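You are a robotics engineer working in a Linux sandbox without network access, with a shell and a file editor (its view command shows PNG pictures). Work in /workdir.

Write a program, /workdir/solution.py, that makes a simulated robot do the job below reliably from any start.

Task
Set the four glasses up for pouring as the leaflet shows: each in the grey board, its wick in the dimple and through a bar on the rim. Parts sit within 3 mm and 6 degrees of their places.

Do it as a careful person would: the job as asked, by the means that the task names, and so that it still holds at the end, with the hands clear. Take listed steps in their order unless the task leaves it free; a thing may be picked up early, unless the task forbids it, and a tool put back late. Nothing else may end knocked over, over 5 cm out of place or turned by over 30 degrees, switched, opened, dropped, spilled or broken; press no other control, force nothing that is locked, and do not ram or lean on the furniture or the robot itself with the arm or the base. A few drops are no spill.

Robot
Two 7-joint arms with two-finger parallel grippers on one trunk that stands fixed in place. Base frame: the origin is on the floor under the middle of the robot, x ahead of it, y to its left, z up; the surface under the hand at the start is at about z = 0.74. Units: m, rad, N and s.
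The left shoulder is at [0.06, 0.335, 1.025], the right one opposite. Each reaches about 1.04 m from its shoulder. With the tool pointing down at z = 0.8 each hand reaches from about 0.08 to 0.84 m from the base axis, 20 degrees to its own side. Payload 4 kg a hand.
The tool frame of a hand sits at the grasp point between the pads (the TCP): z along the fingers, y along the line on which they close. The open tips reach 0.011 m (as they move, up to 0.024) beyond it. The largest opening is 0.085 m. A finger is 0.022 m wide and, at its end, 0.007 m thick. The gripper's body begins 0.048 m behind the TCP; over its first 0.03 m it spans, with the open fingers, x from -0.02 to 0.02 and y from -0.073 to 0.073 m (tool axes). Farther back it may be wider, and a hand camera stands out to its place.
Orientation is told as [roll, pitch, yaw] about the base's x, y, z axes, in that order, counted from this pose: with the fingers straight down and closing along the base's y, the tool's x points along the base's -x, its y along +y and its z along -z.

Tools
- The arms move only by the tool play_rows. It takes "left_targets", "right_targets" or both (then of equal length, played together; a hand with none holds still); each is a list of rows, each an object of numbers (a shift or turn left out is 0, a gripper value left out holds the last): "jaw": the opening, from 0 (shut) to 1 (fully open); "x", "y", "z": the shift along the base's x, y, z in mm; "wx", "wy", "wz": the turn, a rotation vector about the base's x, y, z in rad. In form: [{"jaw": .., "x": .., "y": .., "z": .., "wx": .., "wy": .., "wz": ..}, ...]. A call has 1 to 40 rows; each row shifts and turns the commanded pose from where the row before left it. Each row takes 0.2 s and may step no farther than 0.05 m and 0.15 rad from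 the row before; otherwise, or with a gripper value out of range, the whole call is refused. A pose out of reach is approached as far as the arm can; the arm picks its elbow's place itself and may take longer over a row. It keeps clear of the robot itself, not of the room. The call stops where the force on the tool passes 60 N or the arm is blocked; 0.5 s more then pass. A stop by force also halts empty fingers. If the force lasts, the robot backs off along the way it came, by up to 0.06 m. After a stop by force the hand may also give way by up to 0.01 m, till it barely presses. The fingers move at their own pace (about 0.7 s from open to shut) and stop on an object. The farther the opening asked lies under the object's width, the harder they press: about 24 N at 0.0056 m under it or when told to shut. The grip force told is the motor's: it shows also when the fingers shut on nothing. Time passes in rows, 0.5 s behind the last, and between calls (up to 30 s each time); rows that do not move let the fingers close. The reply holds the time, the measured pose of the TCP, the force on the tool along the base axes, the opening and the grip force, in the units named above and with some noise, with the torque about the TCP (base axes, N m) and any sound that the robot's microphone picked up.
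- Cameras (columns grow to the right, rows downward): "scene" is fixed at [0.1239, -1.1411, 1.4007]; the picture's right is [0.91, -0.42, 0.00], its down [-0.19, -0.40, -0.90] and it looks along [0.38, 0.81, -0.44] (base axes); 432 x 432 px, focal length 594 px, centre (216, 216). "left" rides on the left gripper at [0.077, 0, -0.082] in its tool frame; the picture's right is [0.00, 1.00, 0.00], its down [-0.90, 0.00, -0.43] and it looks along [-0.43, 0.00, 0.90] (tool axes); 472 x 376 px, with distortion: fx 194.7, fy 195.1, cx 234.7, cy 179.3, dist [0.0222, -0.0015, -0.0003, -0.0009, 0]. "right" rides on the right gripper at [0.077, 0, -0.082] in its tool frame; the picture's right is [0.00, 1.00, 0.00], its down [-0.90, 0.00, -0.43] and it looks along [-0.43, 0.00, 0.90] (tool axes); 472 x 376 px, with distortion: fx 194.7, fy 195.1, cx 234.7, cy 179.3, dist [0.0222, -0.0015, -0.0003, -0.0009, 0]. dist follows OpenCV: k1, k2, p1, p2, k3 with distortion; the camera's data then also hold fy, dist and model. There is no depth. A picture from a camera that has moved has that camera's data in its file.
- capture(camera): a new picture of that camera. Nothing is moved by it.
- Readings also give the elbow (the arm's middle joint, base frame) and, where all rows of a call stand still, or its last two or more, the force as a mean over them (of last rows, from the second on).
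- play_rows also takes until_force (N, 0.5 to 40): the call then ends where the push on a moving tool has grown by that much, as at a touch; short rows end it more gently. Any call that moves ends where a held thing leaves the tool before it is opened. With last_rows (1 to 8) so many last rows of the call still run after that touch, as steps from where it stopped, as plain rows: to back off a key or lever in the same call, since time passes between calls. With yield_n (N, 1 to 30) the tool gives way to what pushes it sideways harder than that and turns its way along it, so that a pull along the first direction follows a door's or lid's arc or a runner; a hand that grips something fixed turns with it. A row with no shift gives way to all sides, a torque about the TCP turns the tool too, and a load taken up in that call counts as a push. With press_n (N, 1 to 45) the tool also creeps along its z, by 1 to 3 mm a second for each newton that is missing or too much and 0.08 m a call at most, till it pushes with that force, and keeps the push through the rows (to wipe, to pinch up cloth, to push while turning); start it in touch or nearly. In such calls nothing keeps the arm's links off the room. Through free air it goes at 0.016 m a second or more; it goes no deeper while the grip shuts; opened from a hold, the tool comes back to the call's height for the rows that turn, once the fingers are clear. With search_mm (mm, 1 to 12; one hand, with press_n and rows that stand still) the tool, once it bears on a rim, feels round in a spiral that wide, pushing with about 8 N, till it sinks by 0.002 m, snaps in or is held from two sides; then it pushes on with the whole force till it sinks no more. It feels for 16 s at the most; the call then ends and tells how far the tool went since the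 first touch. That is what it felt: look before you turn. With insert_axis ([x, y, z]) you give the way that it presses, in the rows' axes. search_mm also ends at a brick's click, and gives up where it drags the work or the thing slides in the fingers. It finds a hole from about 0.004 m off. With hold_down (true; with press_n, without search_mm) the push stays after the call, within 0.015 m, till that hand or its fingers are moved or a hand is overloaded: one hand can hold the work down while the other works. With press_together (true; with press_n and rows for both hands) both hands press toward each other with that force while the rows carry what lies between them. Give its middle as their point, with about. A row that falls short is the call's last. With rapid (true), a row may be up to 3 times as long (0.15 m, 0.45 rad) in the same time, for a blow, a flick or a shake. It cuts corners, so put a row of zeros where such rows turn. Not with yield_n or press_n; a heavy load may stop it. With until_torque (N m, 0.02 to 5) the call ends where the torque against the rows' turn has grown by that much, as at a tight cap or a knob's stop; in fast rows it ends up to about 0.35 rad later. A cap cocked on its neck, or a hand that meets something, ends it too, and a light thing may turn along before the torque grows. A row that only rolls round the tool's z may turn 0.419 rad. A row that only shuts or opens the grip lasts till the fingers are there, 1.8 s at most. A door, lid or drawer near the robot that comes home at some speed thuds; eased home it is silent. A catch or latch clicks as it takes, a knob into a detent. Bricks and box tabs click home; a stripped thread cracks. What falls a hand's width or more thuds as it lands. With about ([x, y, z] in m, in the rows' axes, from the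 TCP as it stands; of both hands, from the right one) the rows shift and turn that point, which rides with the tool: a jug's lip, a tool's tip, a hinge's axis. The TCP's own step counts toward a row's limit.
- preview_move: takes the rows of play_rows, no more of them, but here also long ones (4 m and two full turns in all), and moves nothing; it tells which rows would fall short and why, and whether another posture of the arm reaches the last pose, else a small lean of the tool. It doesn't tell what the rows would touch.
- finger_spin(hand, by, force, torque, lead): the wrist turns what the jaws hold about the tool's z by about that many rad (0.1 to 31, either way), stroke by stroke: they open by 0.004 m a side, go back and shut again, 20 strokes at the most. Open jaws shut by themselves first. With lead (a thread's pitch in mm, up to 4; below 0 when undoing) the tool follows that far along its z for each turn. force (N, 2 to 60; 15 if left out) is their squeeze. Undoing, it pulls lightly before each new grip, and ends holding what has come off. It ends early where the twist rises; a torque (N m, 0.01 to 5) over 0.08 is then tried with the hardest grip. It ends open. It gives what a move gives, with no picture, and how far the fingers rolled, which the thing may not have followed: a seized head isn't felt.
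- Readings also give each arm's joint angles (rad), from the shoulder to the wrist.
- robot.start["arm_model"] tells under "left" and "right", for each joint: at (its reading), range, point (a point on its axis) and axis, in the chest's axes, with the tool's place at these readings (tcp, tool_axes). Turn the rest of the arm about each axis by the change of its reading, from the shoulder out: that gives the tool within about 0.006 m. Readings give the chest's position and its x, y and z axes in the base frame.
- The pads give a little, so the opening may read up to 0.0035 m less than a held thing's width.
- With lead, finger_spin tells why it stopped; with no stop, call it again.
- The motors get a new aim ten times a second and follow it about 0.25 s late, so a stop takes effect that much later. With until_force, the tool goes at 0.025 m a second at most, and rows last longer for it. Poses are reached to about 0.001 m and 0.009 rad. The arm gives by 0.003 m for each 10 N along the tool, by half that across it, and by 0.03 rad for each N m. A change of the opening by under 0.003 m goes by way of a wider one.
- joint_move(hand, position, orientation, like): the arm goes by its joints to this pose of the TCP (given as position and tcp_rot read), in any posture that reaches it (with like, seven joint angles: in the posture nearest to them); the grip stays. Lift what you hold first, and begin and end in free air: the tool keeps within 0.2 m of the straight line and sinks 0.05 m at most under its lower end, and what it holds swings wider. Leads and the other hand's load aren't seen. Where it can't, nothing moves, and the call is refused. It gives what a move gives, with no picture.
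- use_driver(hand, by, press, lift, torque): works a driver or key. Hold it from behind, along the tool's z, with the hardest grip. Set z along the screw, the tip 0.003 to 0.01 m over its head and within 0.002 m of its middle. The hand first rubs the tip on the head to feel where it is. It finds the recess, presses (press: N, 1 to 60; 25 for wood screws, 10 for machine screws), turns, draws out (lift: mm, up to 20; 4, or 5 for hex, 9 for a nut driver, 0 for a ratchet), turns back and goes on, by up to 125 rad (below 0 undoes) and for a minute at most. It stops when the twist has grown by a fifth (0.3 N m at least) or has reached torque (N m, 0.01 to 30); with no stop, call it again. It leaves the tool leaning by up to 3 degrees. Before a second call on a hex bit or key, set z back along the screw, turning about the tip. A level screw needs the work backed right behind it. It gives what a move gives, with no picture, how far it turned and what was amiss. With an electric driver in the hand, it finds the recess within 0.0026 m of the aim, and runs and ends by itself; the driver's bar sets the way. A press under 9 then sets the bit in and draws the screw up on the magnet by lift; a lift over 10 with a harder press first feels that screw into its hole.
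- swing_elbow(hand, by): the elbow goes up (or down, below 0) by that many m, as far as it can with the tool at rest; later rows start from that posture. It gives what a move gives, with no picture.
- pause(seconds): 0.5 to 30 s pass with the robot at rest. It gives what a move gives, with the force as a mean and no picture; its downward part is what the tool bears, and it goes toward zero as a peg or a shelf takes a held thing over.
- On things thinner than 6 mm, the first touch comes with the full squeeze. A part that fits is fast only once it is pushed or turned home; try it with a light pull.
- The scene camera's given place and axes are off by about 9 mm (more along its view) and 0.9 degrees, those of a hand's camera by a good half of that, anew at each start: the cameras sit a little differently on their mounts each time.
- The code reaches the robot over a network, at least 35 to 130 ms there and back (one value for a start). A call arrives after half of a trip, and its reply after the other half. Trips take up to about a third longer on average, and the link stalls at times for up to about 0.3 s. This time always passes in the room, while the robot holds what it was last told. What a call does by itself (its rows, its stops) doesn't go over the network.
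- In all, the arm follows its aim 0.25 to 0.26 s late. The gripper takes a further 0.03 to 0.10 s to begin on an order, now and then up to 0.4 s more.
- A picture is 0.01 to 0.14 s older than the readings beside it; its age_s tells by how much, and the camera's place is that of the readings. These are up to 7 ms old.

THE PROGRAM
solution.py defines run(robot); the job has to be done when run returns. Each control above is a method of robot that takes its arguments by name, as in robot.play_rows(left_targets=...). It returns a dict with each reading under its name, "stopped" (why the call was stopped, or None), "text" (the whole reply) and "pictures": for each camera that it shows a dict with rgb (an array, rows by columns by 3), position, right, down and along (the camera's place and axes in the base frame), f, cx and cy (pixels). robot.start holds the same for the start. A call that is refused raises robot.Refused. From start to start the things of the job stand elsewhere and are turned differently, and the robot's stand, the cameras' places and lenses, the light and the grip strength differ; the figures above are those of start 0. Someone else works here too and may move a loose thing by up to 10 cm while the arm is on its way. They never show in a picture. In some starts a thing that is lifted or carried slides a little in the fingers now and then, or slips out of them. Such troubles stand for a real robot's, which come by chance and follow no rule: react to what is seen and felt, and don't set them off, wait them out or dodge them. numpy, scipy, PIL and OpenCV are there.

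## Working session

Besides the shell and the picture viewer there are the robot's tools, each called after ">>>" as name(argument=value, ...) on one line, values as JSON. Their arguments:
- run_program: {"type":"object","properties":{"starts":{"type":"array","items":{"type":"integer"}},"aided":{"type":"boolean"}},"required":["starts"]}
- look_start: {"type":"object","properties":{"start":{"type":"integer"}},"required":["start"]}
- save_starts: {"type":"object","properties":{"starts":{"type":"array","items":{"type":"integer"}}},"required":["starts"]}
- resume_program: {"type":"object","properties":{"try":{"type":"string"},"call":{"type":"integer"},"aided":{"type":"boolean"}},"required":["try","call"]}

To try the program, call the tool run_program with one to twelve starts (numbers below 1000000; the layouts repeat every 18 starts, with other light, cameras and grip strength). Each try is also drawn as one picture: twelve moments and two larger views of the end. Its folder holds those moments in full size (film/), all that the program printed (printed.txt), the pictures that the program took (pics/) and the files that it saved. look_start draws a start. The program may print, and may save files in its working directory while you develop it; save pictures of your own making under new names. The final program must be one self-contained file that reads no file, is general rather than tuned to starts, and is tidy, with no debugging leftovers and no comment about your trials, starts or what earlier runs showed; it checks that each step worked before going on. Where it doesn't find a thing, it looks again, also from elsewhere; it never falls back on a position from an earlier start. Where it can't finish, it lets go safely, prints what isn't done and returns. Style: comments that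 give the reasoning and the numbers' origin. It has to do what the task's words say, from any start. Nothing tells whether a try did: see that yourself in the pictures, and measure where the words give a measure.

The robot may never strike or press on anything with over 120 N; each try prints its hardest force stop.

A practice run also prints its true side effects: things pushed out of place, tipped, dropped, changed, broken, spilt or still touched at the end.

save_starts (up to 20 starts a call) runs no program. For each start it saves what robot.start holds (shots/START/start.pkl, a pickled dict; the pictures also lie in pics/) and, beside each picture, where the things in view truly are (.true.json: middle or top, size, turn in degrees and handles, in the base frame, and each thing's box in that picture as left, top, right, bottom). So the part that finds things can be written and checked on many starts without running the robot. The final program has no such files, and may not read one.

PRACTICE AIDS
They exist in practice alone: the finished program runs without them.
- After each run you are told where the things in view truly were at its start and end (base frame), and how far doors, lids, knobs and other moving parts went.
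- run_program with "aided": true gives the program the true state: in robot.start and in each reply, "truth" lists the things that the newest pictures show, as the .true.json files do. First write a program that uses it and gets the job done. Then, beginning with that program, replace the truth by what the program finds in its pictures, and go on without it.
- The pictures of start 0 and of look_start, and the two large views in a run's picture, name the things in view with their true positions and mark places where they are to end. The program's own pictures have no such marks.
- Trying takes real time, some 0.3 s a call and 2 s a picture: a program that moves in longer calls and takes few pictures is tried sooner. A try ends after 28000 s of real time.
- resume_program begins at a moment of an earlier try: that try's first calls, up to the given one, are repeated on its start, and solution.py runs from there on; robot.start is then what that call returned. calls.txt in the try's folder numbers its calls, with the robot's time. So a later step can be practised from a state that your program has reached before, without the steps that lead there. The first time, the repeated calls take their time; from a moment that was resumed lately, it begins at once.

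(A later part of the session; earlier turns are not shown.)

```bash
cd /workdir && ls runs runs/014_start10 | head -60; grep -n "^N" runs/014_start10/log.txt | grep -v "find_upright" | cut -c1-170 | head -90
```

```text
runs:
002_start13
003_start4
004_start4
005_start1
006_start1
007_start0
007_start11
007_start13
007_start15
007_start16
007_start6
008_start2
008_start6
009_start10
009_start12
009_start14
009_start17
009_start24
009_start3
009_start5
009_start7
009_start8
009_start9
010_start8
011_start8
012_start12
013_start6
014_start10
014_start12
014_start6
014_start8

runs/014_start10:
calls.txt
film
film.png
log.txt
p001_survey.pkl
p002_survey.pkl
p003_survey.pkl
p004_survey.pkl
p005_survey.pkl
p006_survey.pkl
p007_calibrate_camera.pkl
p008_calibrate_camera.pkl
p009_calibrate_camera.pkl
p010_calibrate_camera.pkl
p011_calibrate_camera.pkl
p012_calibrate_camera.pkl
p013_refind.pkl
p014_refind.pkl
p015_look_at_load.pkl
p016_look_at_load.pkl
p017_inspect.pkl
p018_inspect.pkl
p019_refind.pkl
p020_refind.pkl
p021_look_at_load.pkl
p022_look_at_load.pkl
15:N find_fixtures rest [ 560.7 -204.1  740. ] tilt 0 d=0.7 q=0.48 err [-3.3 -2.1  0.5] ttilt 0
28:N find_fixtures rest [ 564.3 -201.6  740. ] tilt 0 d=0.5 q=0.63 err [0.3 0.4 0.5] ttilt 0
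29:N measure_board board [ 730.3 -170.1  740. ] tilt 0 d=2.3 q=0.57 err [ 0.3 -0.1  0.5] ttilt 0 dyaw 0.0
46:N plan amber [614.9 150.1 740. ] [60. 15.  0.] 0.05
49:N refind amber [615.  150.6 740. ] tilt 0 d=0.5 q=0.72 err [ 1.  -0.4  0. ] ttilt 0
53:N refind amber [615.1 150.9 740. ] tilt 0 d=0.4 q=0.71 err [ 1.1 -0.1  0. ] ttilt 0
61:N look_at_load amber [616.1 149.9 762.5] tilt 0 d=4.4 q=0.69 err [ 0.2 -0.2 -1.5] ttilt 0
64:N look_at_load amber [728.2 -48.5 786.5] tilt 0 d=6.4 q=0.73 err [ 0.3 -0.5 -1.5] ttilt 0
65:N measure_board board [ 729.9 -170.5  740. ] tilt 0 d=0.5 q=0.40 err [-0.1 -0.5  0.5] ttilt 0 dyaw -0.0
73:N touch_down amber -1.2
80:N read_slot amber [729.3 -51.  752. ] tilt 0 d=0.9 q=0.47 err [-0.7 -0.   0. ] ttilt 0
81:N read_slot wick [729.3 -51.  756. ] tilt 2 d=0.0 q=0.18 err [174.3  89.4   8.5] ttilt 0
82:N read_slot bar [734. -57. 804.] tilt 0 d=7.6 q=0.07 err [119.  285.   64.5] ttilt 0 dyaw -55.8
83:N plan frosted [620.2 -21.9 740. ] [30. 15.  0.] 0.05
86:N refind frosted [621.  -21.6 740. ] tilt 0 d=0.9 q=0.63 err [1.  0.4 0. ] ttilt 0
90:N refind frosted [621.1 -22.  740. ] tilt 0 d=0.4 q=0.67 err [ 1.1 -0.   0. ] ttilt 0
98:N look_at_load frosted [621.4 -22.8 764.5] tilt 0 d=5.2 q=0.69 err [-0.6 -0.9 -0.5] ttilt 0
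101:N look_at_load frosted [ 729.3 -129.2  785.5] tilt 0 d=6.4 q=0.70 err [ 0.4 -0.1 -0.5] ttilt 0
102:N measure_board board [ 730.6 -169.   740. ] tilt 0 d=1.6 q=0.37 err [0.6 1.  0.5] ttilt 0 dyaw 0.2
111:N touch_down frosted -0.4
118:N read_slot frosted [ 729.2 -129.7  752. ] tilt 0 d=1.4 q=0.45 err [-0.8 -0.7  0. ] ttilt 0
119:N read_slot wick [ 729.2 -129.7  756. ] tilt 2 d=0.0 q=0.15 err [175.5  10.5   8.5] ttilt 0
120:N plan frosted [627.7  68.1 740. ] [ 0. 15.  0.] 0.05
123:N refind frosted [628.3  68.  740. ] tilt 0 d=0.6 q=0.67 err [0.3 0.  0. ] ttilt 0
127:N refind frosted [628.3  68.  740. ] tilt 0 d=0.0 q=0.67 err [ 0.3 -0.   0. ] ttilt 0
135:N look_at_load frosted [628.5  69.3 764.3] tilt 0 d=4.9 q=0.67 err [-0.5 -0.7 -0.7] ttilt 0
138:N look_at_load frosted [ 729.3 -210.4  784.3] tilt 0 d=6.2 q=0.69 err [ 0.3 -0.5 -0.7] ttilt 0
139:N measure_board board [ 730.2 -170.3  740. ] tilt 0 d=1.3 q=0.39 err [ 0.2 -0.3  0.5] ttilt 0 dyaw 0.0
147:N touch_down frosted -0.9
154:N read_slot frosted [ 730.3 -211.   752. ] tilt 0 d=0.7 q=0.47 err [-0.7  0.   0. ] ttilt 0
155:N read_slot wick [ 730.3 -211.   756. ] tilt 1 d=0.0 q=0.12 err [163.5  10.2   8.5] ttilt 0
156:N plan amber [758.7 105.8 740. ] [15. 25.  0.] 0.05
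159:N refind amber [760.  107.2 740. ] tilt 0 d=1.9 q=0.80 err [-0.   0.2  0. ] ttilt 0
163:N refind amber [760.1 107.4 740. ] tilt 0 d=0.2 q=0.78 err [0.1 0.4 0. ] ttilt 0
171:N look_at_load amber [760.3 107.2 762.7] tilt 0 d=6.1 q=0.76 err [ 1.3  0.2 -0.3] ttilt 0
174:N look_at_load amber [ 731.3 -292.3  794.4] tilt 0 d=5.4 q=0.73 err [ 0.4 -0.3 -0.6] ttilt 0
175:N measure_board board [ 730.4 -170.1  740. ] tilt 0 d=0.3 q=0.45 err [ 0.4 -0.1  0.5] ttilt 0 dyaw -0.1
183:N touch_down amber -0.6
190:N read_slot amber [ 729.8 -290.   752. ] tilt 0 d=0.5 q=0.44 err [-0.2 -0.   0. ] ttilt 0
191:N read_slot wick [ 729.8 -290.   756. ] tilt 1 d=0.0 q=0.18 err [157.8 -26.5   8.5] ttilt 0
192:N read_slot bar [ 738.8 -291.   804. ] tilt 0 d=9.1 q=0.09 err [-94.2  79.   64.5] ttilt 0 dyaw -66.0
193:N plan wick [ 555.6 -139.   748. ] [-45.  15.   0.] 0.003
196:N refind wick [ 555.2 -139.   748. ] tilt 0 d=0.4 q=0.63 err [ 0.2 -0.   0.5] ttilt 0
200:N refind wick [ 555.4 -139.   748. ] tilt 0 d=0.2 q=0.62 err [ 0.4 -0.   0.5] ttilt 0
207:N look_at_load wick [ 713.8 -168.6  834.3] tilt 0 d=0.9 q=0.29 err [-0.3 -0.6 -0.2] ttilt 0
208:N measure_glass frosted [ 729.4 -129.6  752. ] tilt 0 d=0.2 q=0.70 err [-0.6 -0.6  0. ] ttilt 0
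219:N touch_down wick -0.3
226:N read_slot frosted [ 729.3 -129.4  752. ] tilt 0 d=1.3 q=0.46 err [-0.7 -0.4  0. ] ttilt 0
227:N read_slot wick [ 729.3 -129.4  756. ] tilt 1 d=0.0 q=0.61 err [-1.1 -0.1  0.5] ttilt 0
228:N read_slot bar [ 729.2 -129.1  804. ] tilt 0 d=0.3 q=0.02 err [114.2 212.9  64.5] ttilt 0 dyaw -67.1
229:N plan wick [ 562.  -180.7  748. ] [-45.  15.   0.] 0.003
232:N refind wick [ 561.6 -180.8  748. ] tilt 0 d=0.4 q=0.61 err [0.6 0.2 0.5] ttilt 0
236:N refind wick [ 561.3 -180.5  748. ] tilt 0 d=0.4 q=0.63 err [0.3 0.5 0.5] ttilt 0
245:N look_at_load wick [ 717.  -171.7  836.4] tilt 1 d=0.6 q=0.28 err [-0.  -0.2 -0.1] ttilt 1
246:N measure_glass frosted [ 730.4 -210.8  752. ] tilt 0 d=0.3 q=0.69 err [-0.6  0.2  0. ] ttilt 0
256:N touch_down wick -0.1
263:N read_slot frosted [ 729.8 -211.1  752. ] tilt 0 d=1.1 q=0.46 err [-1.2 -0.1  0. ] ttilt 0
264:N read_slot wick [ 729.8 -211.1  756. ] tilt 0 d=0.0 q=0.64 err [-1.2 -0.7  0.5] ttilt 0
265:N read_slot bar [ 732.4 -209.8  804. ] tilt 0 d=2.9 q=0.04 err [117.4 132.2  64.5] ttilt 0 dyaw -64.2
266:N plan bar [ 615.1 -343.6  740. ] [64.2 15.   0. ] 0.018
269:N refind bar [ 615.5 -341.7  740. ] tilt 0 d=1.9 q=0.63 err [0.5 0.3 0.5] ttilt 0 dyaw 0.4
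273:N refind bar [ 610.7 -349.4  740. ] tilt 0 d=9.1 q=0.04 err [-10.3  65.6   0.5] ttilt 0 dyaw -24.3
274:N PRINT Setback: the bar is not where it was
288:N find_fixtures rest [ 564.2 -201.5  740. ] tilt 0 d=0.5 q=0.64 err [ 0.2 -0.5  0.5] ttilt 0
289:N measure_board board [ 730.2 -170.3  740. ] tilt 0 d=2.2 q=0.50 err [ 0.2 -0.3  0.5] ttilt 0 dyaw -0.0
294:N read_slot amber [729.3 -51.1 752. ] tilt 0 d=1.2 q=0.47 err [-0.7 -0.1  0. ] ttilt 0
295:N read_slot wick [729.3 -51.1 756. ] tilt 1 d=0.0 q=0.17 err [-1.1 79.8  0.5] ttilt 0
296:N read_slot bar [729.7 -50.2 804. ] tilt 0 d=1.0 q=0.00 err [-103.3  319.8   64.5] ttilt 0 dyaw -67.4
301:N read_slot frosted [ 729.3 -129.6  752. ] tilt 0 d=1.1 q=0.47 err [-0.7 -0.6  0. ] ttilt 0
302:N read_slot wick [ 729.3 -129.6  756. ] tilt 1 d=0.0 q=0.66 err [-1.2 -0.2  0.5] ttilt 0
303:N read_slot bar [ 737.1 -130.4  804. ] tilt 0 d=7.8 q=0.08 err [-95.9 239.6  64.5] ttilt 0 dyaw -64.0
308:N read_slot frosted [ 730.  -211.1  752. ] tilt 0 d=0.8 q=0.46 err [-1.  -0.1  0. ] ttilt 0
309:N read_slot wick [ 730.  -211.1  756. ] tilt 0 d=0.0 q=0.66 err [-0.8 -0.7  0.5] ttilt 0
310:N read_slot bar [ 729.9 -213.5  804. ] tilt 0 d=2.5 q=0.02 err [-103.1  156.5   64.5] ttilt 0 dyaw -65.3
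315:N read_slot amber [ 729.7 -289.7  752. ] tilt 0 d=0.7 q=0.41 err [-0.3  0.3  0. ] ttilt 0
316:N read_slot wick [ 729.7 -289.7  756. ] tilt 0 d=0.0 q=0.17 err [ -1.  -79.6   0.5] ttilt 0
331:N plan wick [ 572.8 -263.8  748. ] [ 0. 15.  0.] 0.003
334:N refind wick [ 573.4 -264.   748. ] tilt 0 d=0.7 q=0.57 err [0.4 0.  0.5] ttilt 0
338:N refind wick [ 573.  -264.1  748. ] tilt 0 d=0.5 q=0.59 err [-0.  -0.1  0.5] ttilt 0
347:N look_at_load wick [ 713.6 -252.1  835.6] tilt 0 d=0.8 q=0.31 err [-0.6  0.1 -0.9] ttilt 0
348:N measure_glass amber [ 729.8 -290.5  752. ] tilt 0 d=0.7 q=0.69 err [-0.2 -0.5  0. ] ttilt 0
356:N touch_down wick 1.5
358:N rub (0.001, 2.5) [ 724.5 -289.6  847.1]
365:N read_slot amber [ 730.6 -290.   752. ] tilt 0 d=0.6 q=0.41 err [-0.4  0.   0. ] ttilt 0
366:N read_slot wick [ 730.6 -290.   756. ] tilt 1 d=0.0 q=0.79 err [ 0.1 -0.   0.5] ttilt 0
367:N read_slot bar [ 738.6 -290.7  804. ] tilt 0 d=8.0 q=0.08 err [-94.4  79.3  64.5] ttilt 0 dyaw -65.1
368:N plan bar [ 686.8 -430.3  740. ] [ 1.4 15.   0. ] 0.018
371:N refind bar [ 686.8 -430.7  740. ] tilt 0 d=0.5 q=0.64 err [-0.2  0.3  0.5] ttilt 0 dyaw -0.4
375:N refind bar [ 687.1 -430.8  740. ] tilt 0 d=0.3 q=0.61 err [0.1 0.2 0.5] ttilt 0 dyaw -0.2
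384:N look_at_load bar [731.8 -81.7 867. ] tilt 0 d=8.1 q=0.55 err [1.7 0.3 2.5] ttilt 0 dyaw 0.0
```

```bash
cd /workdir && ls start0/pics shots | head -40; cat dev/tstem.py dev/held.py
```

```text
shots:
0
1
10
11
12
13
14
15
16
17
2
3
4
5
6
7
8
9

start0/pics:
000_left.json
000_left.png
000_right.json
000_right.png
000_scene.json
000_scene.png
exec(open('dev/data.py').read())
def thin(v):
    d=cv2.getStructuringElement(cv2.MORPH_ELLIPSE,(7,7)); l=v.layers
    th=lambda a:cv2.morphologyEx(cv2.GaussianBlur(a.astype(np.float32),(0,0),.6),cv2.MORPH_TOPHAT,d)
    l['thin']=np.minimum(np.maximum(th(l['b'])/.2,th(l['yellow'])/.07),1.5)
def mk(lo):
    def model(kind,view,pose):
        pixel = norm(pose(UP * 0.07) - view.camera.p) / view.focal[0]
        axis = np.linspace(lo, WICK[2] - 0.001, 18)[:, None] * UP
        side=np.cross(UP,pose.inverse()(view.camera.p)); side/=norm(side)
        if lo>.05: return [ridge_probes('thin',axis,side,0.0015+2*pixel,.4)]
        spots = np.stack([axis] + [axis + side * (0.0015 + 2 * pixel) for side in circle(6)])
        return [("thin", spots, np.array([6, -1, -1, -1, -1, -1, -1]) / 6 / 0.4)]
    return model
if __name__=='__main__':
  ims=[]
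  for run in ('009_start5','009_start10','008_start2','009_start9','009_start24'):
    f=files(run,'inspect'); out=[]
    for a,b in zip(f[::2],f[1::2]):
        vs=[load(a),load(b)]; [thin(v) for v in vs]
        mid=(vs[0].camera.p+vs[1].camera.p)/2-[.03,0,.2]; g=closest(vs[0],('amber','frosted'),mid); P=tpose(g)
        P,_=fit(vs,KIND[g['name']],Pose(P.p),[.002,.002,0,0,0,0])
        w=closest(vs[0],('wick',),P.p); bb=closest(vs[0],('bar',),P.p+UP*.06)
        hw=w and norm((w['centre']-P.p)[:2])<.02; hb=bb and norm((bb['centre']-P.p)[:2])<.02
        foot=Pose(P(UP*.004))
        s,q=fit(vs,'wick',foot,[0,0,0,.45,.45,0],model=mk(.025)); s2,q2=fit(vs,'wick',foot,[0,0,0,.04,.04,0],model=mk(.069)); s3,q3=fit(vs,'wick',foot,[.002,.002,0,0,0,0])
        out.append(f"{'B' if hb else 'W' if hw else '-'} {q:.2f}@{s.tilt/DEG:.0f} {q2:.2f}@{s2.tilt/DEG:.0f} t{q3:.2f}")
        if run=='009_start10' and (hw): ims.append(vs[0].layers['thin'][70:230,150:320]*170)
    print(run,' | '.join(out))
  sheet(ims,4,sc=2)
import sys,re,glob,numpy as np
for f in sorted(sum([glob.glob(f'runs/{a}/log.txt') for a in sys.argv[1:]],[])):
    last=None
    for l in open(f):
        if l.startswith('N plan'): last=None
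        m=re.search(r'#(\d+) .* t=(\S+) .*gap=(\S+).*HELD (\w+) \[(.*)\] tilt (\d+)',l)
        if m:
            e=np.array(m[5].split(),float)
            if last is not None and (abs(e-last[0]).max()>2.5 or abs(int(m[6])-last[1])>2): print(f.split('/')[1],'#'+m[1],m[2],m[4],'gap',m[3],last,'->',e,m[6],re.search(r'cmd \[.*?\]',l)[0])
            last=(e,int(m[6]))
```

```bash
cd /workdir && sed -n '384,520p' runs/014_start10/log.txt | grep -v "find_upright\| pic " | sed -E 's/J=\[[^]]*\]//' | cut -c1-230
```

```text
N look_at_load bar [731.8 -81.7 867. ] tilt 0 d=8.1 q=0.55 err [1.7 0.3 2.5] ttilt 0 dyaw 0.0
N measure_glass amber [729.9 -50.7 752. ] tilt 0 d=0.7 q=0.55 err [-0.1  0.3  0. ] ttilt 0
   #337 play_ n=3 t=518.7 [724.3 -49.4 895. ] [ 0.  15.2  0.1] gap=17.9 F=[-0.6, 0.4, -0.6]   cmd [-0.5 31.   0. ] HELD bar [-0.5  0.4 -0.1] tilt 0
   #338 play_ n=3 t=519.9 [724.3 -50.1 897.4] [ 0.  15.2  0.2] gap=17.9 F=[0.4, 0.3, -0.2]   cmd [ 0.3 -1.4  1.4] HELD bar [-0.5  0.  -0.5] tilt 0
   #339 play_ n=3 t=521.0 [725.2 -52.  896.1] [ 0.  15.2  0.2] gap=17.9 F=[-0.3, -0.8, -0.5]   cmd [ 0.3 -0.7 -1. ] HELD bar [-0.4 -0.1 -0.2] tilt 0
   #340 play_ n=3 t=522.2 [724.3 -50.8 896.7] [ 0.  15.2  0.2] gap=17.9 F=[0.5, 0.2, 0.1]   cmd [-0.6  1.2  0.3] HELD bar [-0.5 -0.3  0.2] tilt 0
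   #341 play_ n=3 t=523.5 [724.2 -50.7 885. ] [ 0.  15.2  0.2] gap=17.9 F=[-0.3, -0.2, -0.7]   cmd [  0.3  -0.  -11.3] HELD bar [-0.4 -0.4 -0.1] tilt 0
   #342 play_ n=11 t=526.4 [723.7 -50.4 845.5] [ 0.  15.2  0.2] gap=17.9 F=[0.3, -0.8, -0.2]   cmd [  0.4  -0.1 -40.6] HELD bar [-0.9  0.3  0.4] tilt 0
   #343 play_ n=3 t=527.6 [725.3 -50.8 844.4] [ 0.  15.2  0.2] gap=17.9 F=[0.0, -0.1, -1.0]   cmd [ 0.9 -0.4 -1.1] HELD bar [-0.5 -0.3 -0.5] tilt 0
   #344 play_ n=3 t=528.8 [724.5 -51.  843.4] [ 0.  15.2  0.2] gap=17.9 F=[0.1, 0.7, 0.2]   cmd [-0.7 -0.  -0. ] HELD bar [-0.7 -0.1  0.5] tilt 0
   #345 play_ n=6 t=530.6 [724.8 -51.  835.5] [ 0.2 15.3  0.2] gap=17.9 F=[1.1, 0.4, 2.7]   cmd [  0.   0. -11.] HELD bar [-0.1 -0.1  0.4] tilt 0
N touch_down bar 0.1
   #346 play_ n=1 t=532.4 [725.  -51.2 834.1] [ 0.1 14.8  0. ] gap=29.9 F=[0.1, -0.5, -0.9]   cmd [0 0 0] HELD bar [-2.1 -0.8  2.8] tilt 1
   #347 play_ n=2 t=533.3 [725.6 -52.4 886.8] [ 0.2 14.9  0.1] gap=29.9 F=[-0.4, -1.0, -1.9]   cmd [ 0.  0. 55.] 
   #348 play_ n=11 t=536.9 [ 643.5 -169.2  885. ] [ 0.2 25.2 -0.1] gap=30.4 F=[0.1, 0.2, -0.6]   cmd [ -80.5 -117.9   -1.7] 
   #351 play_ n=17 t=542.0 [645.2  71.8 887.4] [-0.3 24.9 -0.1] gap=30.4 F=[0.4, -0.5, 0.1]   cmd [  1.6 239.4  -0.2] 
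N read_slot amber [728.  -46.8 752. ] tilt 0 d=4.1 q=0.00 err [132.   46.2  16. ] ttilt 90
N PRINT Setback: the bar does not sit right
   #354 play_ n=15 t=547.0 [ 459.3 -249.1 1030.4] [ 0.  25.2  0.2] gap=30.4 F=[-0.2, -0.8, 0.3]   cmd [-185.1 -321.6  142.9] 
   #355 play_ n=7 t=549.0 [ 461.3 -476.  1026.7] [ 0.3 24.7  0.1] gap=85.2 F=[0.3, -0.3, 0.2]   cmd [   2.9 -225.8   -0.4] 
   #358 play_ n=8 t=552.5 [ 464.  -214.4 1032. ] [ 0.1 25.1  0.1] gap=85.2 F=[-0.3, 0.2, 0.1]   cmd [  0.8 260.5   3.3] 
   #361 play_ n=8 t=556.5 [ 464.    41.3 1031.1] [-0.1 25.   0. ] gap=85.2 F=[-0.5, 0.4, 0.0]   cmd [ -1.9 259.5  -2. ] 
   #364 play_ n=7 t=560.4 [ 679.5   36.5 1031.2] [-0.1 24.9  0. ] gap=85.2 F=[0.5, -0.3, 0.1]   cmd [218.2  -6.4  -0.9] 
   #367 play_ n=8 t=564.4 [ 682.1 -213.1 1026.7] [-0.  24.9  0.1] gap=85.2 F=[-0.2, -0.8, 1.0]   cmd [   2.8 -251.4   -1.3] 
   #370 play_ n=8 t=567.7 [ 682.8 -475.2 1029.8] [ 0.2 25.   0.2] gap=85.2 F=[-1.2, 0.2, 0.9]   cmd [   0.3 -262.2    3.1] 
N find_fixtures rest [ 563.9 -201.8  740. ] tilt 0 d=0.2 q=0.64 err [-0.1  0.2  0.5] ttilt 0
N measure_board board [ 730.5 -170.5  740. ] tilt 0 d=2.9 q=0.51 err [ 0.5 -0.5  0.5] ttilt 0 dyaw 0.0
   #373 play_ n=25 t=578.5 [ 645.1 -172.3  886.8] [ 0.1 25.   0. ] gap=85.2 F=[0.6, -0.6, 0.6]   cmd [ -37.5  305.1 -144.9] 
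   #376 play_ n=19 t=584.0 [644.6  69.3 885.3] [ 0.  25.  -0.1] gap=85.2 F=[-0.1, -0.2, -0.5]   cmd [  0.1 241.8  -1.8] 
N read_slot amber [727.8 -50.3 752. ] tilt 0 d=2.7 q=-0.02 err [131.8  42.7  16. ] ttilt 90
   #379 play_ n=7 t=587.3 [645.6 -10.6 883.7] [ 0.1 25.1  0.1] gap=85.2 F=[-0.3, -1.0, 0.4]   cmd [  0.8 -79.8   0. ] 
   #382 play_ n=19 t=592.8 [ 645.6 -250.2  886.4] [-0.4 25.2  0.1] gap=85.2 F=[0.4, 0.4, -1.0]   cmd [  -0.2 -240.1    1.2] 
N read_slot frosted [ 729.4 -129.8  752. ] tilt 0 d=1.3 q=0.45 err [-0.6  0.2  0. ] ttilt 0
N read_slot wick [ 729.4 -129.8  756. ] tilt 1 d=0.0 q=0.66 err [-0.7 -0.6  0.5] ttilt 0
N read_slot bar [ 732.2 -127.5  804. ] tilt 0 d=3.6 q=0.04 err [ 90.2 -60.5  62.5] ttilt 90 dyaw 82.1
   #385 play_ n=7 t=596.2 [ 644.2 -331.3  885.2] [ 0.1 24.8 -0.2] gap=85.2 F=[0.0, 0.5, 1.0]   cmd [ -0.4 -80.2  -1.3] 
   #388 play_ n=19 t=601.7 [644.8 -87.6 884.9] [ 0.  25.2  0. ] gap=85.2 F=[1.0, 0.3, -0.3]   cmd [  0.8 241.   -0.2] 
N read_slot frosted [ 730.1 -211.1  752. ] tilt 0 d=0.8 q=0.47 err [-0.9 -0.1  0. ] ttilt 0
N read_slot wick [ 730.1 -211.1  756. ] tilt 1 d=0.0 q=0.65 err [-0.4 -1.1  0.5] ttilt 0
N read_slot bar [ 735.6 -212.2  804. ] tilt 0 d=5.6 q=0.07 err [  93.6 -145.2   62.5] ttilt 90 dyaw 87.0
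   #391 play_ n=7 t=605.1 [ 645.7 -171.7  886.4] [ 0.  24.7  0.3] gap=85.2 F=[0.3, -0.5, -0.7]   cmd [  0.2 -83.5   0.1] 
   #394 play_ n=17 t=610.3 [ 643.8 -411.7  882.8] [ 0.  24.9  0. ] gap=85.2 F=[0.1, -1.0, -0.9]   cmd [  -0.5 -238.7   -1.2] 
N read_slot amber [ 730.7 -289.9  752. ] tilt 0 d=0.6 q=0.43 err [-0.3  0.1  0. ] ttilt 0
N read_slot wick [ 730.7 -289.9  756. ] tilt 1 d=0.0 q=0.78 err [ 0.4 -0.3  0.5] ttilt 0
N read_slot bar [ 738.4 -290.6  804. ] tilt 0 d=7.7 q=0.07 err [-94.6  79.4  64.5] ttilt 0 dyaw -63.4
N PRINT Setback: no amber glass shows within reach
   #397 play_ n=12 t=617.9 [ 461.  -248.  1030.6] [-0.1 25.1  0.2] gap=85.2 F=[-0.1, -0.4, -0.1]   cmd [-183.8  161.7  147.2] 
   #398 play_ n=6 t=620.4 [ 477.7 -430.4 1033.2] [-0.1 25.   0.2] gap=85.2 F=[0.5, -0.3, -0.3]   cmd [  14.2 -182.2   -0.6] 
   #401 play_ n=8 t=623.7 [ 472.2 -171.7 1029.7] [-0.2 25.2 -0.5] gap=85.2 F=[0.1, 0.4, -0.2]   cmd [ -2.5 260.2  -3.3] 
   #404 play_ n=8 t=627.1 [ 474.7   90.  1025.7] [ 0.2 24.8 -0.2] gap=85.2 F=[-0.9, -0.1, -0.6]   cmd [  3.2 261.2   0.4] 
   #407 play_ n=7 t=630.2 [ 694.    81.1 1031.1] [ 0.1 24.6  0.1] gap=85.2 F=[0.3, 0.2, 0.0]   cmd [220.1 -10.1   3.9] 
   #410 play_ n=8 t=633.6 [ 700.4 -170.7 1029. ] [-0.3 25.3  0.1] gap=85.2 F=[-0.6, 0.0, 0.0]   cmd [   0.8 -250.9   -1.6] 
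   #413 play_ n=8 t=637.1 [ 692.4 -428.7 1029.5] [ 0.2 25.3  0. ] gap=85.2 F=[0.2, 0.2, 0.5]   cmd [  -5.3 -259.7    0.8] 
N find_fixtures rest [ 563.8 -201.9  740. ] tilt 0 d=0.3 q=0.64 err [-0.2  0.1  0.5] ttilt 0
N measure_board board [ 730.6 -170.4  740. ] tilt 0 d=2.6 q=0.51 err [ 0.6 -0.4  0.5] ttilt 0 dyaw 0.1
   #416 play_ n=21 t=646.4 [ 643.1 -171.6  885.5] [ 0.  25.   0.3] gap=85.2 F=[-0.7, -0.7, 0.3]   cmd [ -47.1  258.  -144.5] 
   #419 play_ n=19 t=652.6 [646.4  68.9 887.3] [-0.1 24.8  0.1] gap=85.2 F=[-0.1, 0.7, -0.7]   cmd [  2.3 241.   -0.1] 
N read_slot amber [728.4 -47.8 752. ] tilt 0 d=3.4 q=-0.01 err [132.4  45.2  16. ] ttilt 90
   #422 play_ n=7 t=656.7 [644.6  -9.4 885.1] [-0.1 24.8  0.1] gap=85.2 F=[0.8, -0.7, 0.4]   cmd [ -0.9 -79.4  -2. ] 
   #425 play_ n=19 t=662.2 [ 643.1 -250.9  884.4] [ 0.1 25.1 -0.3] gap=85.2 F=[-1.3, -0.1, 0.0]   cmd [   0.8 -240.9   -0.2] 
N read_slot frosted [ 729.6 -129.6  752. ] tilt 0 d=1.3 q=0.47 err [-0.4  0.4  0. ] ttilt 0
N read_slot wick [ 729.6 -129.6  756. ] tilt 2 d=0.0 q=0.62 err [-0.5 -0.8  0.5] ttilt 0
N read_slot bar [ 735.4 -126.4  804. ] tilt 0 d=6.6 q=0.08 err [ 93.4 -59.4  62.5] ttilt 90 dyaw 71.6
   #428 play_ n=7 t=665.5 [ 647.1 -329.3  887.3] [-0.1 24.9  0.2] gap=85.2 F=[-0.6, 0.7, 1.0]   cmd [  2.2 -79.4   0.9] 
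   #431 play_ n=17 t=671.4 [645.4 -93.7 881.6] [ 0.  24.9  0.2] gap=85.2 F=[-0.1, 0.3, -0.1]   cmd [ -1.6 238.7  -2.5] 
N read_slot frosted [ 729.8 -210.8  752. ] tilt 0 d=0.9 q=0.48 err [-1.2  0.2  0. ] ttilt 0
N read_slot wick [ 729.8 -210.8  756. ] tilt 0 d=0.0 q=0.64 err [-1.1 -0.9  0.5] ttilt 0
N read_slot bar [ 731.7 -209.9  804. ] tilt 0 d=2.1 q=0.02 err [  89.7 -142.9   62.5] ttilt 90 dyaw 74.9
   #434 play_ n=7 t=674.9 [ 646.1 -169.7  887.4] [ 0.  25.   0.2] gap=85.2 F=[0.4, 0.0, 0.4]   cmd [  0.1 -76.7   3.6] 
   #437 play_ n=19 t=680.4 [ 643.6 -411.7  884.5] [ 0.  25.2 -0.1] gap=85.2 F=[0.2, -0.7, -0.4]   cmd [  -0.5 -241.    -2.1] 
N read_slot amber [ 730.4 -290.1  752. ] tilt 0 d=0.4 q=0.42 err [-0.6 -0.1  0. ] ttilt 0
N read_slot wick [ 730.4 -290.1  756. ] tilt 1 d=0.0 q=0.78 err [ 0.1 -0.6  0.5] ttilt 0
N read_slot bar [ 733.1 -291.2  804. ] tilt 0 d=2.9 q=0.01 err [-99.9  78.8  64.5] ttilt 0 dyaw -65.3
N PRINT Setback: no amber glass shows within reach
   #440 play_ n=12 t=687.4 [ 462.5 -246.9 1029.5] [-0.1 25.3 -0.4] gap=85.2 F=[-0.5, 0.3, -0.1]   cmd [-183.5  162.2  145.3] 
   #441 joint n=0 t=691.9 [ 460.3 -250.7 1030.4] [ 0.  25.2 -0.1] gap=85.2 F=[1.2, -0.2, 0.3]   cmd [0 0 0] 
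   #442 play_ n=6 t=694.5 [ 435.3 -449.9 1026.7] [ 0.1 24.9  0.2] gap=85.2 F=[-0.8, -0.6, 0.7]   cmd [ -24.9 -203.7   -0.4] 
   #445 play_ n=8 t=697.7 [ 437.9 -197.  1032.8] [-0.4 24.9 -0.1] gap=85.2 F=[-0.2, -0.5, 0.3]   cmd [  0.1 255.6   3.2] 
   #448 play_ n=8 t=701.8 [ 433.6   66.3 1031.7] [-0.2 24.9  0. ] gap=85.2 F=[-0.5, -0.1, 0.5]   cmd [ -2.3 262.6  -2.4] 
```

```bash
cd /workdir && grep -n "pic " runs/014_start10/log.txt | sed -n '50,64p'; grep -n -i "bar" old/src_v1/*.py | grep -v "^old/src_v1/[a-d]" | cut -c1-200 | head -40; cat dev/sheet.py
```

```text
279: pic 50 survey call 252
281: pic 51 survey call 255
283: pic 52 survey call 258
285: pic 53 survey call 261
287: pic 54 survey call 264
291: pic 55 inspect call 267
293: pic 56 inspect call 270
298: pic 57 inspect call 273
300: pic 58 inspect call 276
305: pic 59 inspect call 279
307: pic 60 inspect call 282
312: pic 61 inspect call 285
314: pic 62 inspect call 288
333: pic 63 refind call 291
337: pic 64 refind call 295
old/src_v1/f_job.py:25:        width, behind, height = (BAR[0], 0.006, 0.004) if azimuth % 180 else (BAR[1], 0.009, 0.0065)
old/src_v1/f_job.py:45:        self.glass = self.wick = self.bar = None
old/src_v1/f_job.py:57:        placed = [thing for slot in self.slots for thing in (slot.glass, slot.wick, slot.bar) if thing]
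old/src_v1/f_job.py:91:        bare, grey = bare_table(views), mosaic(views, "board", TABLE + BOARD[2])
old/src_v1/f_job.py:92:        self.inland = table_top(bare)
old/src_v1/f_job.py:97:        leaflets = matches((1 - bare) * (1 - grey), CELLS[..., 0] > 0.6, "leaflet", np.arange(-136, -44, 2) * DEG, 0.7)
old/src_v1/f_job.py:125:        for pose, score in matches(mosaic(views, "wood", TABLE + BAR[2]), allowed, "bar", np.arange(0, 180, 7.5) * DEG, 0.5)[:4]:
old/src_v1/f_job.py:126:            pose, quality = fit(views, "bar", pose, [0.004, 0.004, 0, 0, 0, 0.1])
old/src_v1/f_job.py:127:            self.note("bar", "bar", pose, score, quality)
old/src_v1/f_job.py:128:            self.loose.append(Thing("bar", pose))
old/src_v1/f_job.py:148:        slot.wick = slot.bar = None
old/src_v1/f_job.py:154:        seat, quality = fit(views, "bar", self.bar_seat(slot), [0.006, 0.006, 0, 0, 0, 0.2])
old/src_v1/f_job.py:155:        self.note("inspect", "bar", seat, 0, quality)
old/src_v1/f_job.py:156:        slot.bar = Thing("bar", seat) if quality > 0.4 else None
old/src_v1/f_job.py:158:    def bar_seat(self, slot):
old/src_v1/f_job.py:159:        return Pose(slot.glass.pose(UP * (GLASS[2] - BAR_FEET)), self.board.pose.R @ turn(UP * np.pi / 2))
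old/src_v1/f_job.py:216:        pose, quality = fit([self.arm.look()], thing.kind, thing.pose, [span, span, 0, 0, 0, 0.2 * (thing.kind == "bar")])
old/src_v1/f_job.py:255:            elif kind == "bar" and norm(pose.p - guess.p) < 0.0045:
old/src_v1/f_job.py:348:    def lay_bar(self, slot):
old/src_v1/f_job.py:349:        seat = self.bar_seat(slot)
old/src_v1/f_job.py:350:        goal = self.fetch("bar", [seat, seat @ Pose(R=turn(UP * np.pi))], slot.wick, slot.glass)
old/src_v1/f_job.py:357:        seat = self.bar_seat(slot)
old/src_v1/f_job.py:362:                raise Trouble("the bar does not slide down the wick")
old/src_v1/f_job.py:365:        self.note("down", "bar", self.arm.tool @ self.in_hand, left, 0)
old/src_v1/f_job.py:367:            raise Trouble("the bar does not settle on the rim")
old/src_v1/f_job.py:368:        slot.bar = self.release(self.grasp.width + 0.007)
old/src_v1/f_job.py:371:        for part, step in (("glass", self.seat_glass), ("wick", self.stand_wick), ("bar", self.lay_bar)):
import sys,pickle,cv2,numpy as np,glob
def load(f,c=None):
    if f.endswith('.png'): return cv2.imread(f)
    d=pickle.load(open(f,'rb'))
    p=list(d['pictures'].values())[0] if 'pictures' in d else d
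    return np.ascontiguousarray(p['rgb'][...,::-1])
if __name__=='__main__':
    out,sc,cols=sys.argv[1],float(sys.argv[2]),int(sys.argv[3])
    fs=sys.argv[4:]; crop=None; flip=False
    if fs[0].startswith('crop='): crop=[int(v) for v in fs[0][5:].split(',')]; fs=fs[1:]
    if fs[0]=='flip': flip=True; fs=fs[1:]
    ims=[]
    for f in fs:
        im=load(f)
        if crop: im=im[crop[1]:crop[3],crop[0]:crop[2]]
        if flip: im=im[::-1,::-1]
        im=cv2.resize(im,None,fx=sc,fy=sc,interpolation=cv2.INTER_CUBIC)
        cv2.putText(im,f.split('/')[-1][:-4],(3,14),0,0.5,(0,255,0),1)
        ims.append(im)
    H=max(i.shape[0] for i in ims);W=max(i.shape[1] for i in ims)
    ims=[cv2.copyMakeBorder(i,0,H-i.shape[0],0,W-i.shape[1],0) for i in ims]
    while len(ims)%cols: ims.append(np.zeros_like(ims[0]))
    cv2.imwrite(out,np.vstack([np.hstack(ims[i:i+cols]) for i in range(0,len(ims),cols)]))
```

```bash
cd /workdir; awk 'NR>375 && NR<405' runs/014_start10/log.txt | grep " pic "; ls runs/014_start10/p0{6,7}*; sed -n '225,275p;345,370p' old/src_v1/f_job.py
```

```text
 pic 70 look_at_load call 336
 pic 71 inspect call 350
 pic 72 inspect call 353
runs/014_start10/p060_inspect.pkl
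runs/014_start10/p061_inspect.pkl
runs/014_start10/p062_inspect.pkl
runs/014_start10/p063_refind.pkl
runs/014_start10/p064_refind.pkl
runs/014_start10/p065_look_at_load.pkl
runs/014_start10/p066_inspect.pkl
runs/014_start10/p067_inspect.pkl
runs/014_start10/p068_refind.pkl
runs/014_start10/p069_refind.pkl
runs/014_start10/p070_look_at_load.pkl
runs/014_start10/p071_inspect.pkl
runs/014_start10/p072_inspect.pkl
runs/014_start10/p073_survey.pkl
runs/014_start10/p074_survey.pkl
runs/014_start10/p075_survey.pkl
runs/014_start10/p076_survey.pkl
runs/014_start10/p077_survey.pkl
runs/014_start10/p078_survey.pkl
runs/014_start10/p079_inspect.pkl
        self.travel((thing.pose @ grasp.tool).shifted(UP * 0.06), gap=grasp.opening)
        if self.refind(thing) > 0.004 and self.refind(thing) > 0.0015:
            raise Trouble(f"the {thing.kind} is being moved")
        target = thing.pose @ grasp.tool
        arm.move(Pose([*target.p[:2], arm.tool.p[2]], target.R))
        if arm.move(target.shifted(UP * 0.002), touch=5):
            raise Trouble("the fingers met something")
        if self.refind(thing) > 0.004:
            raise Trouble(f"the {thing.kind} is being moved")
        arm.steer(np.zeros(3), (thing.pose @ grasp.tool).p, 0.0006)
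        arm.grip(0)
        self.held, self.grasp = thing, grasp
        planned = grasp.tool.inverse()
        self.in_hand = Pose(arm.tool.inverse()(thing.pose.p) * [1, 0, 1] + planned.p * Y, planned.R)
        self.check_hold()
        arm.move(arm.tool.shifted(UP * 0.012))
        self.check_hold()

    def carry(self, pose):
        self.travel(pose @ self.in_hand.inverse())

    def measure_held(self, view):
        kind = self.held.kind
        guess = view.tool @ self.in_hand
        if kind == "wick":
            pose, quality = fit([view], kind, guess, [0.008, 0.004, 0, 0, 0, 0], held=True)
        else:
            pose, quality = fit([view], kind, guess, [0.004, 0.001, 0.004, 0, 0, 0], held=True)
            if quality < 0.45:
                pose, quality = fit([view], kind, guess.shifted(-UP * 0.008), [0.006, 0.001, 0.014, 0, 0, 0], held=True)
            elif kind == "bar" and norm(pose.p - guess.p) < 0.0045:
                pose = guess
        self.note("held", kind, pose, norm(pose.p - guess.p), quality)
        if quality < (0.25 if kind == 'wick' else 0.35):
            raise Trouble(f"the {kind} has shifted in the fingers")
        self.in_hand = view.tool.inverse() @ pose

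    def bring(self, pose, tolerance):
        """Brings the held part's foot to pose, straight from where it is."""
        self.arm.steer(self.in_hand.p, pose.p, tolerance)
        self.check_hold()

    def lower(self, height, force, step=0.003):
        """Lowers the held part till it touches, at most to 3 mm under height; tells how far above that it stands."""
        foot = self.arm.tool(self.in_hand.p)[2]
        self.arm.move(self.arm.tool.shifted(UP * (height - 0.003 - foot)), step=step, touch=force)
        self.check_hold()
        return self.arm.tool(self.in_hand.p)[2] - height

    def release(self, gap):
        arm = self.arm
            raise Trouble("the glass is not where it was")
        slot.glass.pose = Pose([*pose.p[:2], TABLE + SOCKET_FLOOR])

    def lay_bar(self, slot):
        seat = self.bar_seat(slot)
        goal = self.fetch("bar", [seat, seat @ Pose(R=turn(UP * np.pi))], slot.wick, slot.glass)
        top = DIMPLE_FLOOR + WICK[2] - GLASS[2]
        aside = self.board.pose.R @ X * 0.03 * np.sign(slot.along)
        self.carry(goal.shifted(aside + UP * (top + 0.015)))
        view = self.arm.look()
        self.measure_held(view)
        self.locate_glass(slot, view)
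        seat = self.bar_seat(slot)
        self.bring(seat.shifted(UP * (top + 0.015)), 0.002)
        self.bring(seat.shifted(UP * (top + 0.003)), 0.0005)
        for height in (0.025, 0.009):
            if self.arm.move(self.arm.tool.shifted(seat.p + UP * height - self.arm.tool(self.in_hand.p)), step=0.003, touch=2.5):
                raise Trouble("the bar does not slide down the wick")
        self.bring(seat.shifted(UP * 0.008), 0.0005)
        left = self.lower(seat.p[2], 3, step=0.002)
        self.note("down", "bar", self.arm.tool @ self.in_hand, left, 0)
        if left > 0.0025:
            raise Trouble("the bar does not settle on the rim")
        slot.bar = self.release(self.grasp.width + 0.007)

    def next_step(self):
```

```bash
cd /workdir && python3 dev/sheet.py v/a.png 1.3 2 runs/014_start10/p070_look_at_load.pkl runs/014_start10/p071_inspect.pkl runs/014_start10/p072_inspect.pkl runs/014_start10/p077_survey.pkl
```

```text
(no output)
```

View /workdir/v/a.png

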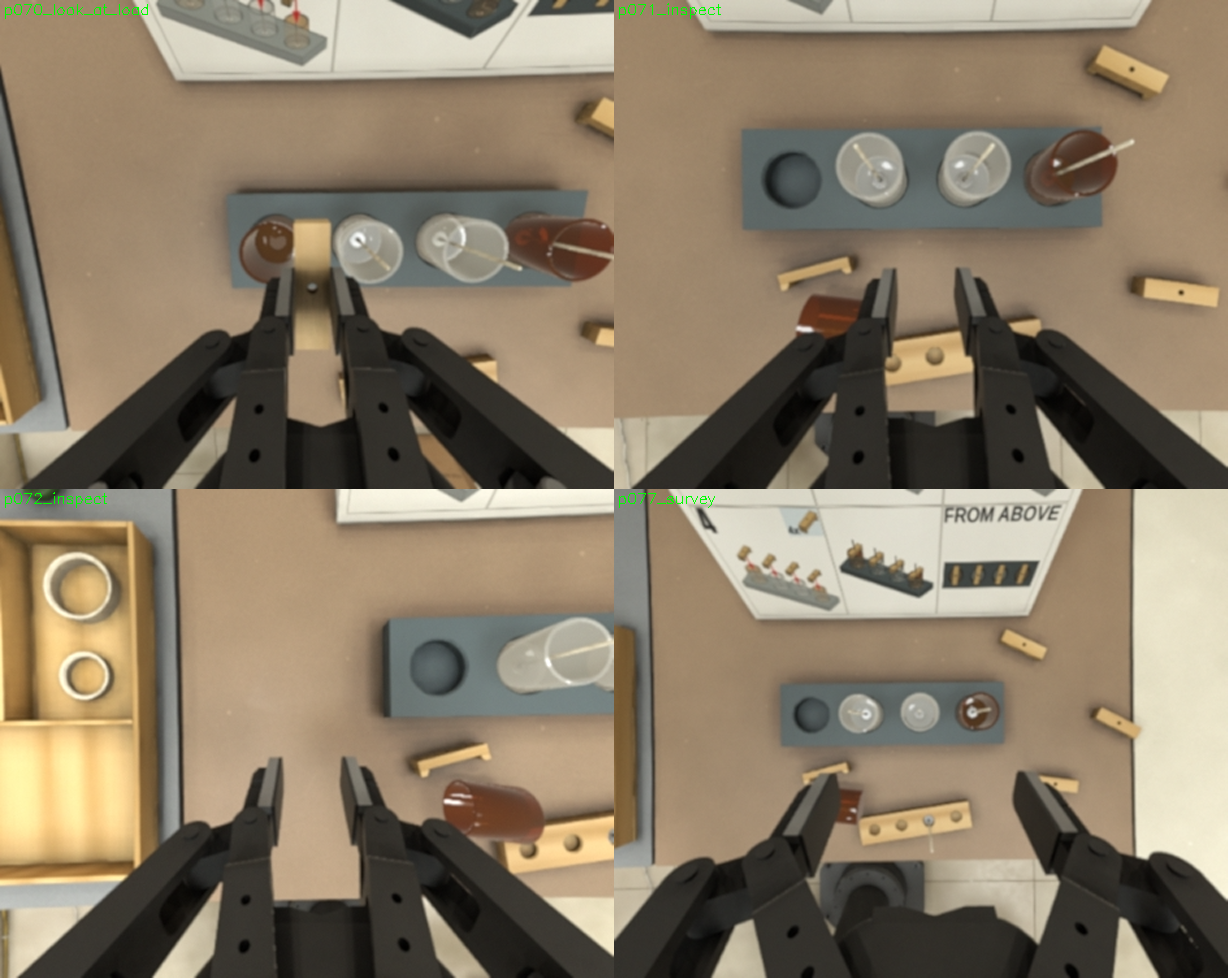

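```bash
cd /workdir && python3 dev/held.py '014*' | cut -c1-200 | head -40; grep -n "N PRINT" runs/014_start6/log.txt runs/014_start12/log.txt runs/014_start8/log.txt | cut -c1-140 | awk -F'N PRINT' '{print substr($1,1,26) $2}' | sed 's/:[0-9]*:*//' | uniq -c | head -60
```

```text
014_start12 #1042 1699.8 bar gap 17.9 (array([-0.7, -1.3,  0.4]), 0) -> [-1.3 -0.1 -2.3] 0 cmd [148.6 276.6 110.4]
014_start6 #126 197.2 frosted gap 61.5 (array([-0.3,  0.8,  0.9]), 1) -> [0.3 1.4 3.6] 0 cmd [0 0 0]
014_start6 #1186 1878.2 bar gap 17.8 (array([-0.4, -0.1,  0.5]), 1) -> [-1.7  0.4 -6.8] 0 cmd [   1.  -147.6 -122. ]
014_start6 #1249 1978.5 bar gap 18.1 (array([-0.1, -0.4,  0. ]), 1) -> [-1.4 -0.2 -4.8] 0 cmd [   0.6 -146.1 -124.6]
014_start6 #1309 2071.8 bar gap 18.2 (array([-0.9,  0.4, -0.2]), 0) -> [-1.2  0.4 -4.9] 0 cmd [   1.1 -146.5 -125.1]
014_start6 #1373 2176.4 bar gap 18.4 (array([-0. , -0.2,  1.2]), 0) -> [-1.4 -0.  -4.5] 0 cmd [   1.5 -146.9 -124.3]
014_start6 #1433 2271.1 bar gap 18.0 (array([-0.6,  0.2, -0.1]), 1) -> [-1.6  0.8 -7.5] 0 cmd [  -0.6 -147.4 -125.8]
014_start6 #1497 2372.9 bar gap 17.9 (array([-0.8,  0.3,  0.2]), 0) -> [-1.6  0.1 -5.5] 1 cmd [   1.2 -146.5 -125.3]
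014_start8 #147 233.4 amber gap 48.9 (array([-1. , -0.2,  0.5]), 0) -> [-1.2 -1.6 -2.5] 2 cmd [-147.2 -389.5   32.1]
014_start8 #150 235.8 amber gap 48.9 (array([-1.2, -1.6, -2.5]), 2) -> [-1.  -0.5  0.4] 2 cmd [1.6 1.  0. ]
014_start8 #1262 2009.2 bar gap 17.9 (array([-0.4,  1. ,  1. ]), 0) -> [-1.4  0.7 -2.9] 0 cmd [-104.7  213.3  111. ]
      1 runs/014_start6/log.txt Setback: the bar does not sit right
      5 runs/014_start6/log.txt Setback: no amber glass shows within reach
      1 runs/014_start6/log.txt Setback: the bar does not sit right
      5 runs/014_start6/log.txt Setback: no frosted glass shows within reach
      1 runs/014_start6/log.txt Setback: the bar does not sit right
      5 runs/014_start6/log.txt Setback: no frosted glass shows within reach
      6 runs/014_start6/log.txt Setback: the bar has slid in the fingers
      1 runs/014_start6/log.txt Not done: socket 1 from the left lacks its glass, wick, bar; socket 2 from the left lacks its glass, wi
      1 runs/014_start12/log.txt Setback: the glass does not sit right
      3 runs/014_start12/log.txt Setback: no amber glass shows within reach
      1 runs/014_start12/log.txt Setback: the bar does not sit right
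      5 runs/014_start12/log.txt Setback: no amber glass shows within reach
      1 runs/014_start12/log.txt Setback: the bar is not where it was
      1 runs/014_start12/log.txt Setback: the bar does not sit right
      4 runs/014_start12/log.txt Setback: no frosted glass shows within reach
      1 runs/014_start12/log.txt Setback: the bar does not sit right
      5 runs/014_start12/log.txt Setback: no frosted glass shows within reach
      2 runs/014_start12/log.txt Setback: the bar has shifted in the fingers
      1 runs/014_start12/log.txt Setback: no amber glass shows within reach
      1 runs/014_start12/log.txt Setback: the bar has shifted in the fingers
      1 runs/014_start12/log.txt Setback: the bar does not sit right
      1 runs/014_start12/log.txt Setback: no amber glass shows within reach
      1 runs/014_start12/log.txt Not done: socket 1 from the left lacks its glass, wick, bar; socket 2 from the left lacks its glass, w
      1 runs/014_start8/log.txt Setback: the glass does not enter its socket
      1 runs/014_start8/log.txt Setback: the bar does not sit right
      5 runs/014_start8/log.txt Setback: no amber glass shows within reach
      1 runs/014_start8/log.txt Setback: the bar does not sit right
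      5 runs/014_start8/log.txt Setback: no frosted glass shows within reach
      1 runs/014_start8/log.txt Setback: the bar does not sit right
      5 runs/014_start8/log.txt Setback: no frosted glass shows within reach
      1 runs/014_start8/log.txt Setback: the bar does not settle on the rim
      1 runs/014_start8/log.txt Setback: the bar does not sit right
      4 runs/014_start8/log.txt Setback: no amber glass shows within reach
      1 runs/014_start8/log.txt Not done: socket 1 from the left lacks its glass, wick, bar; socket 2 from the left lacks its glass, wi
```

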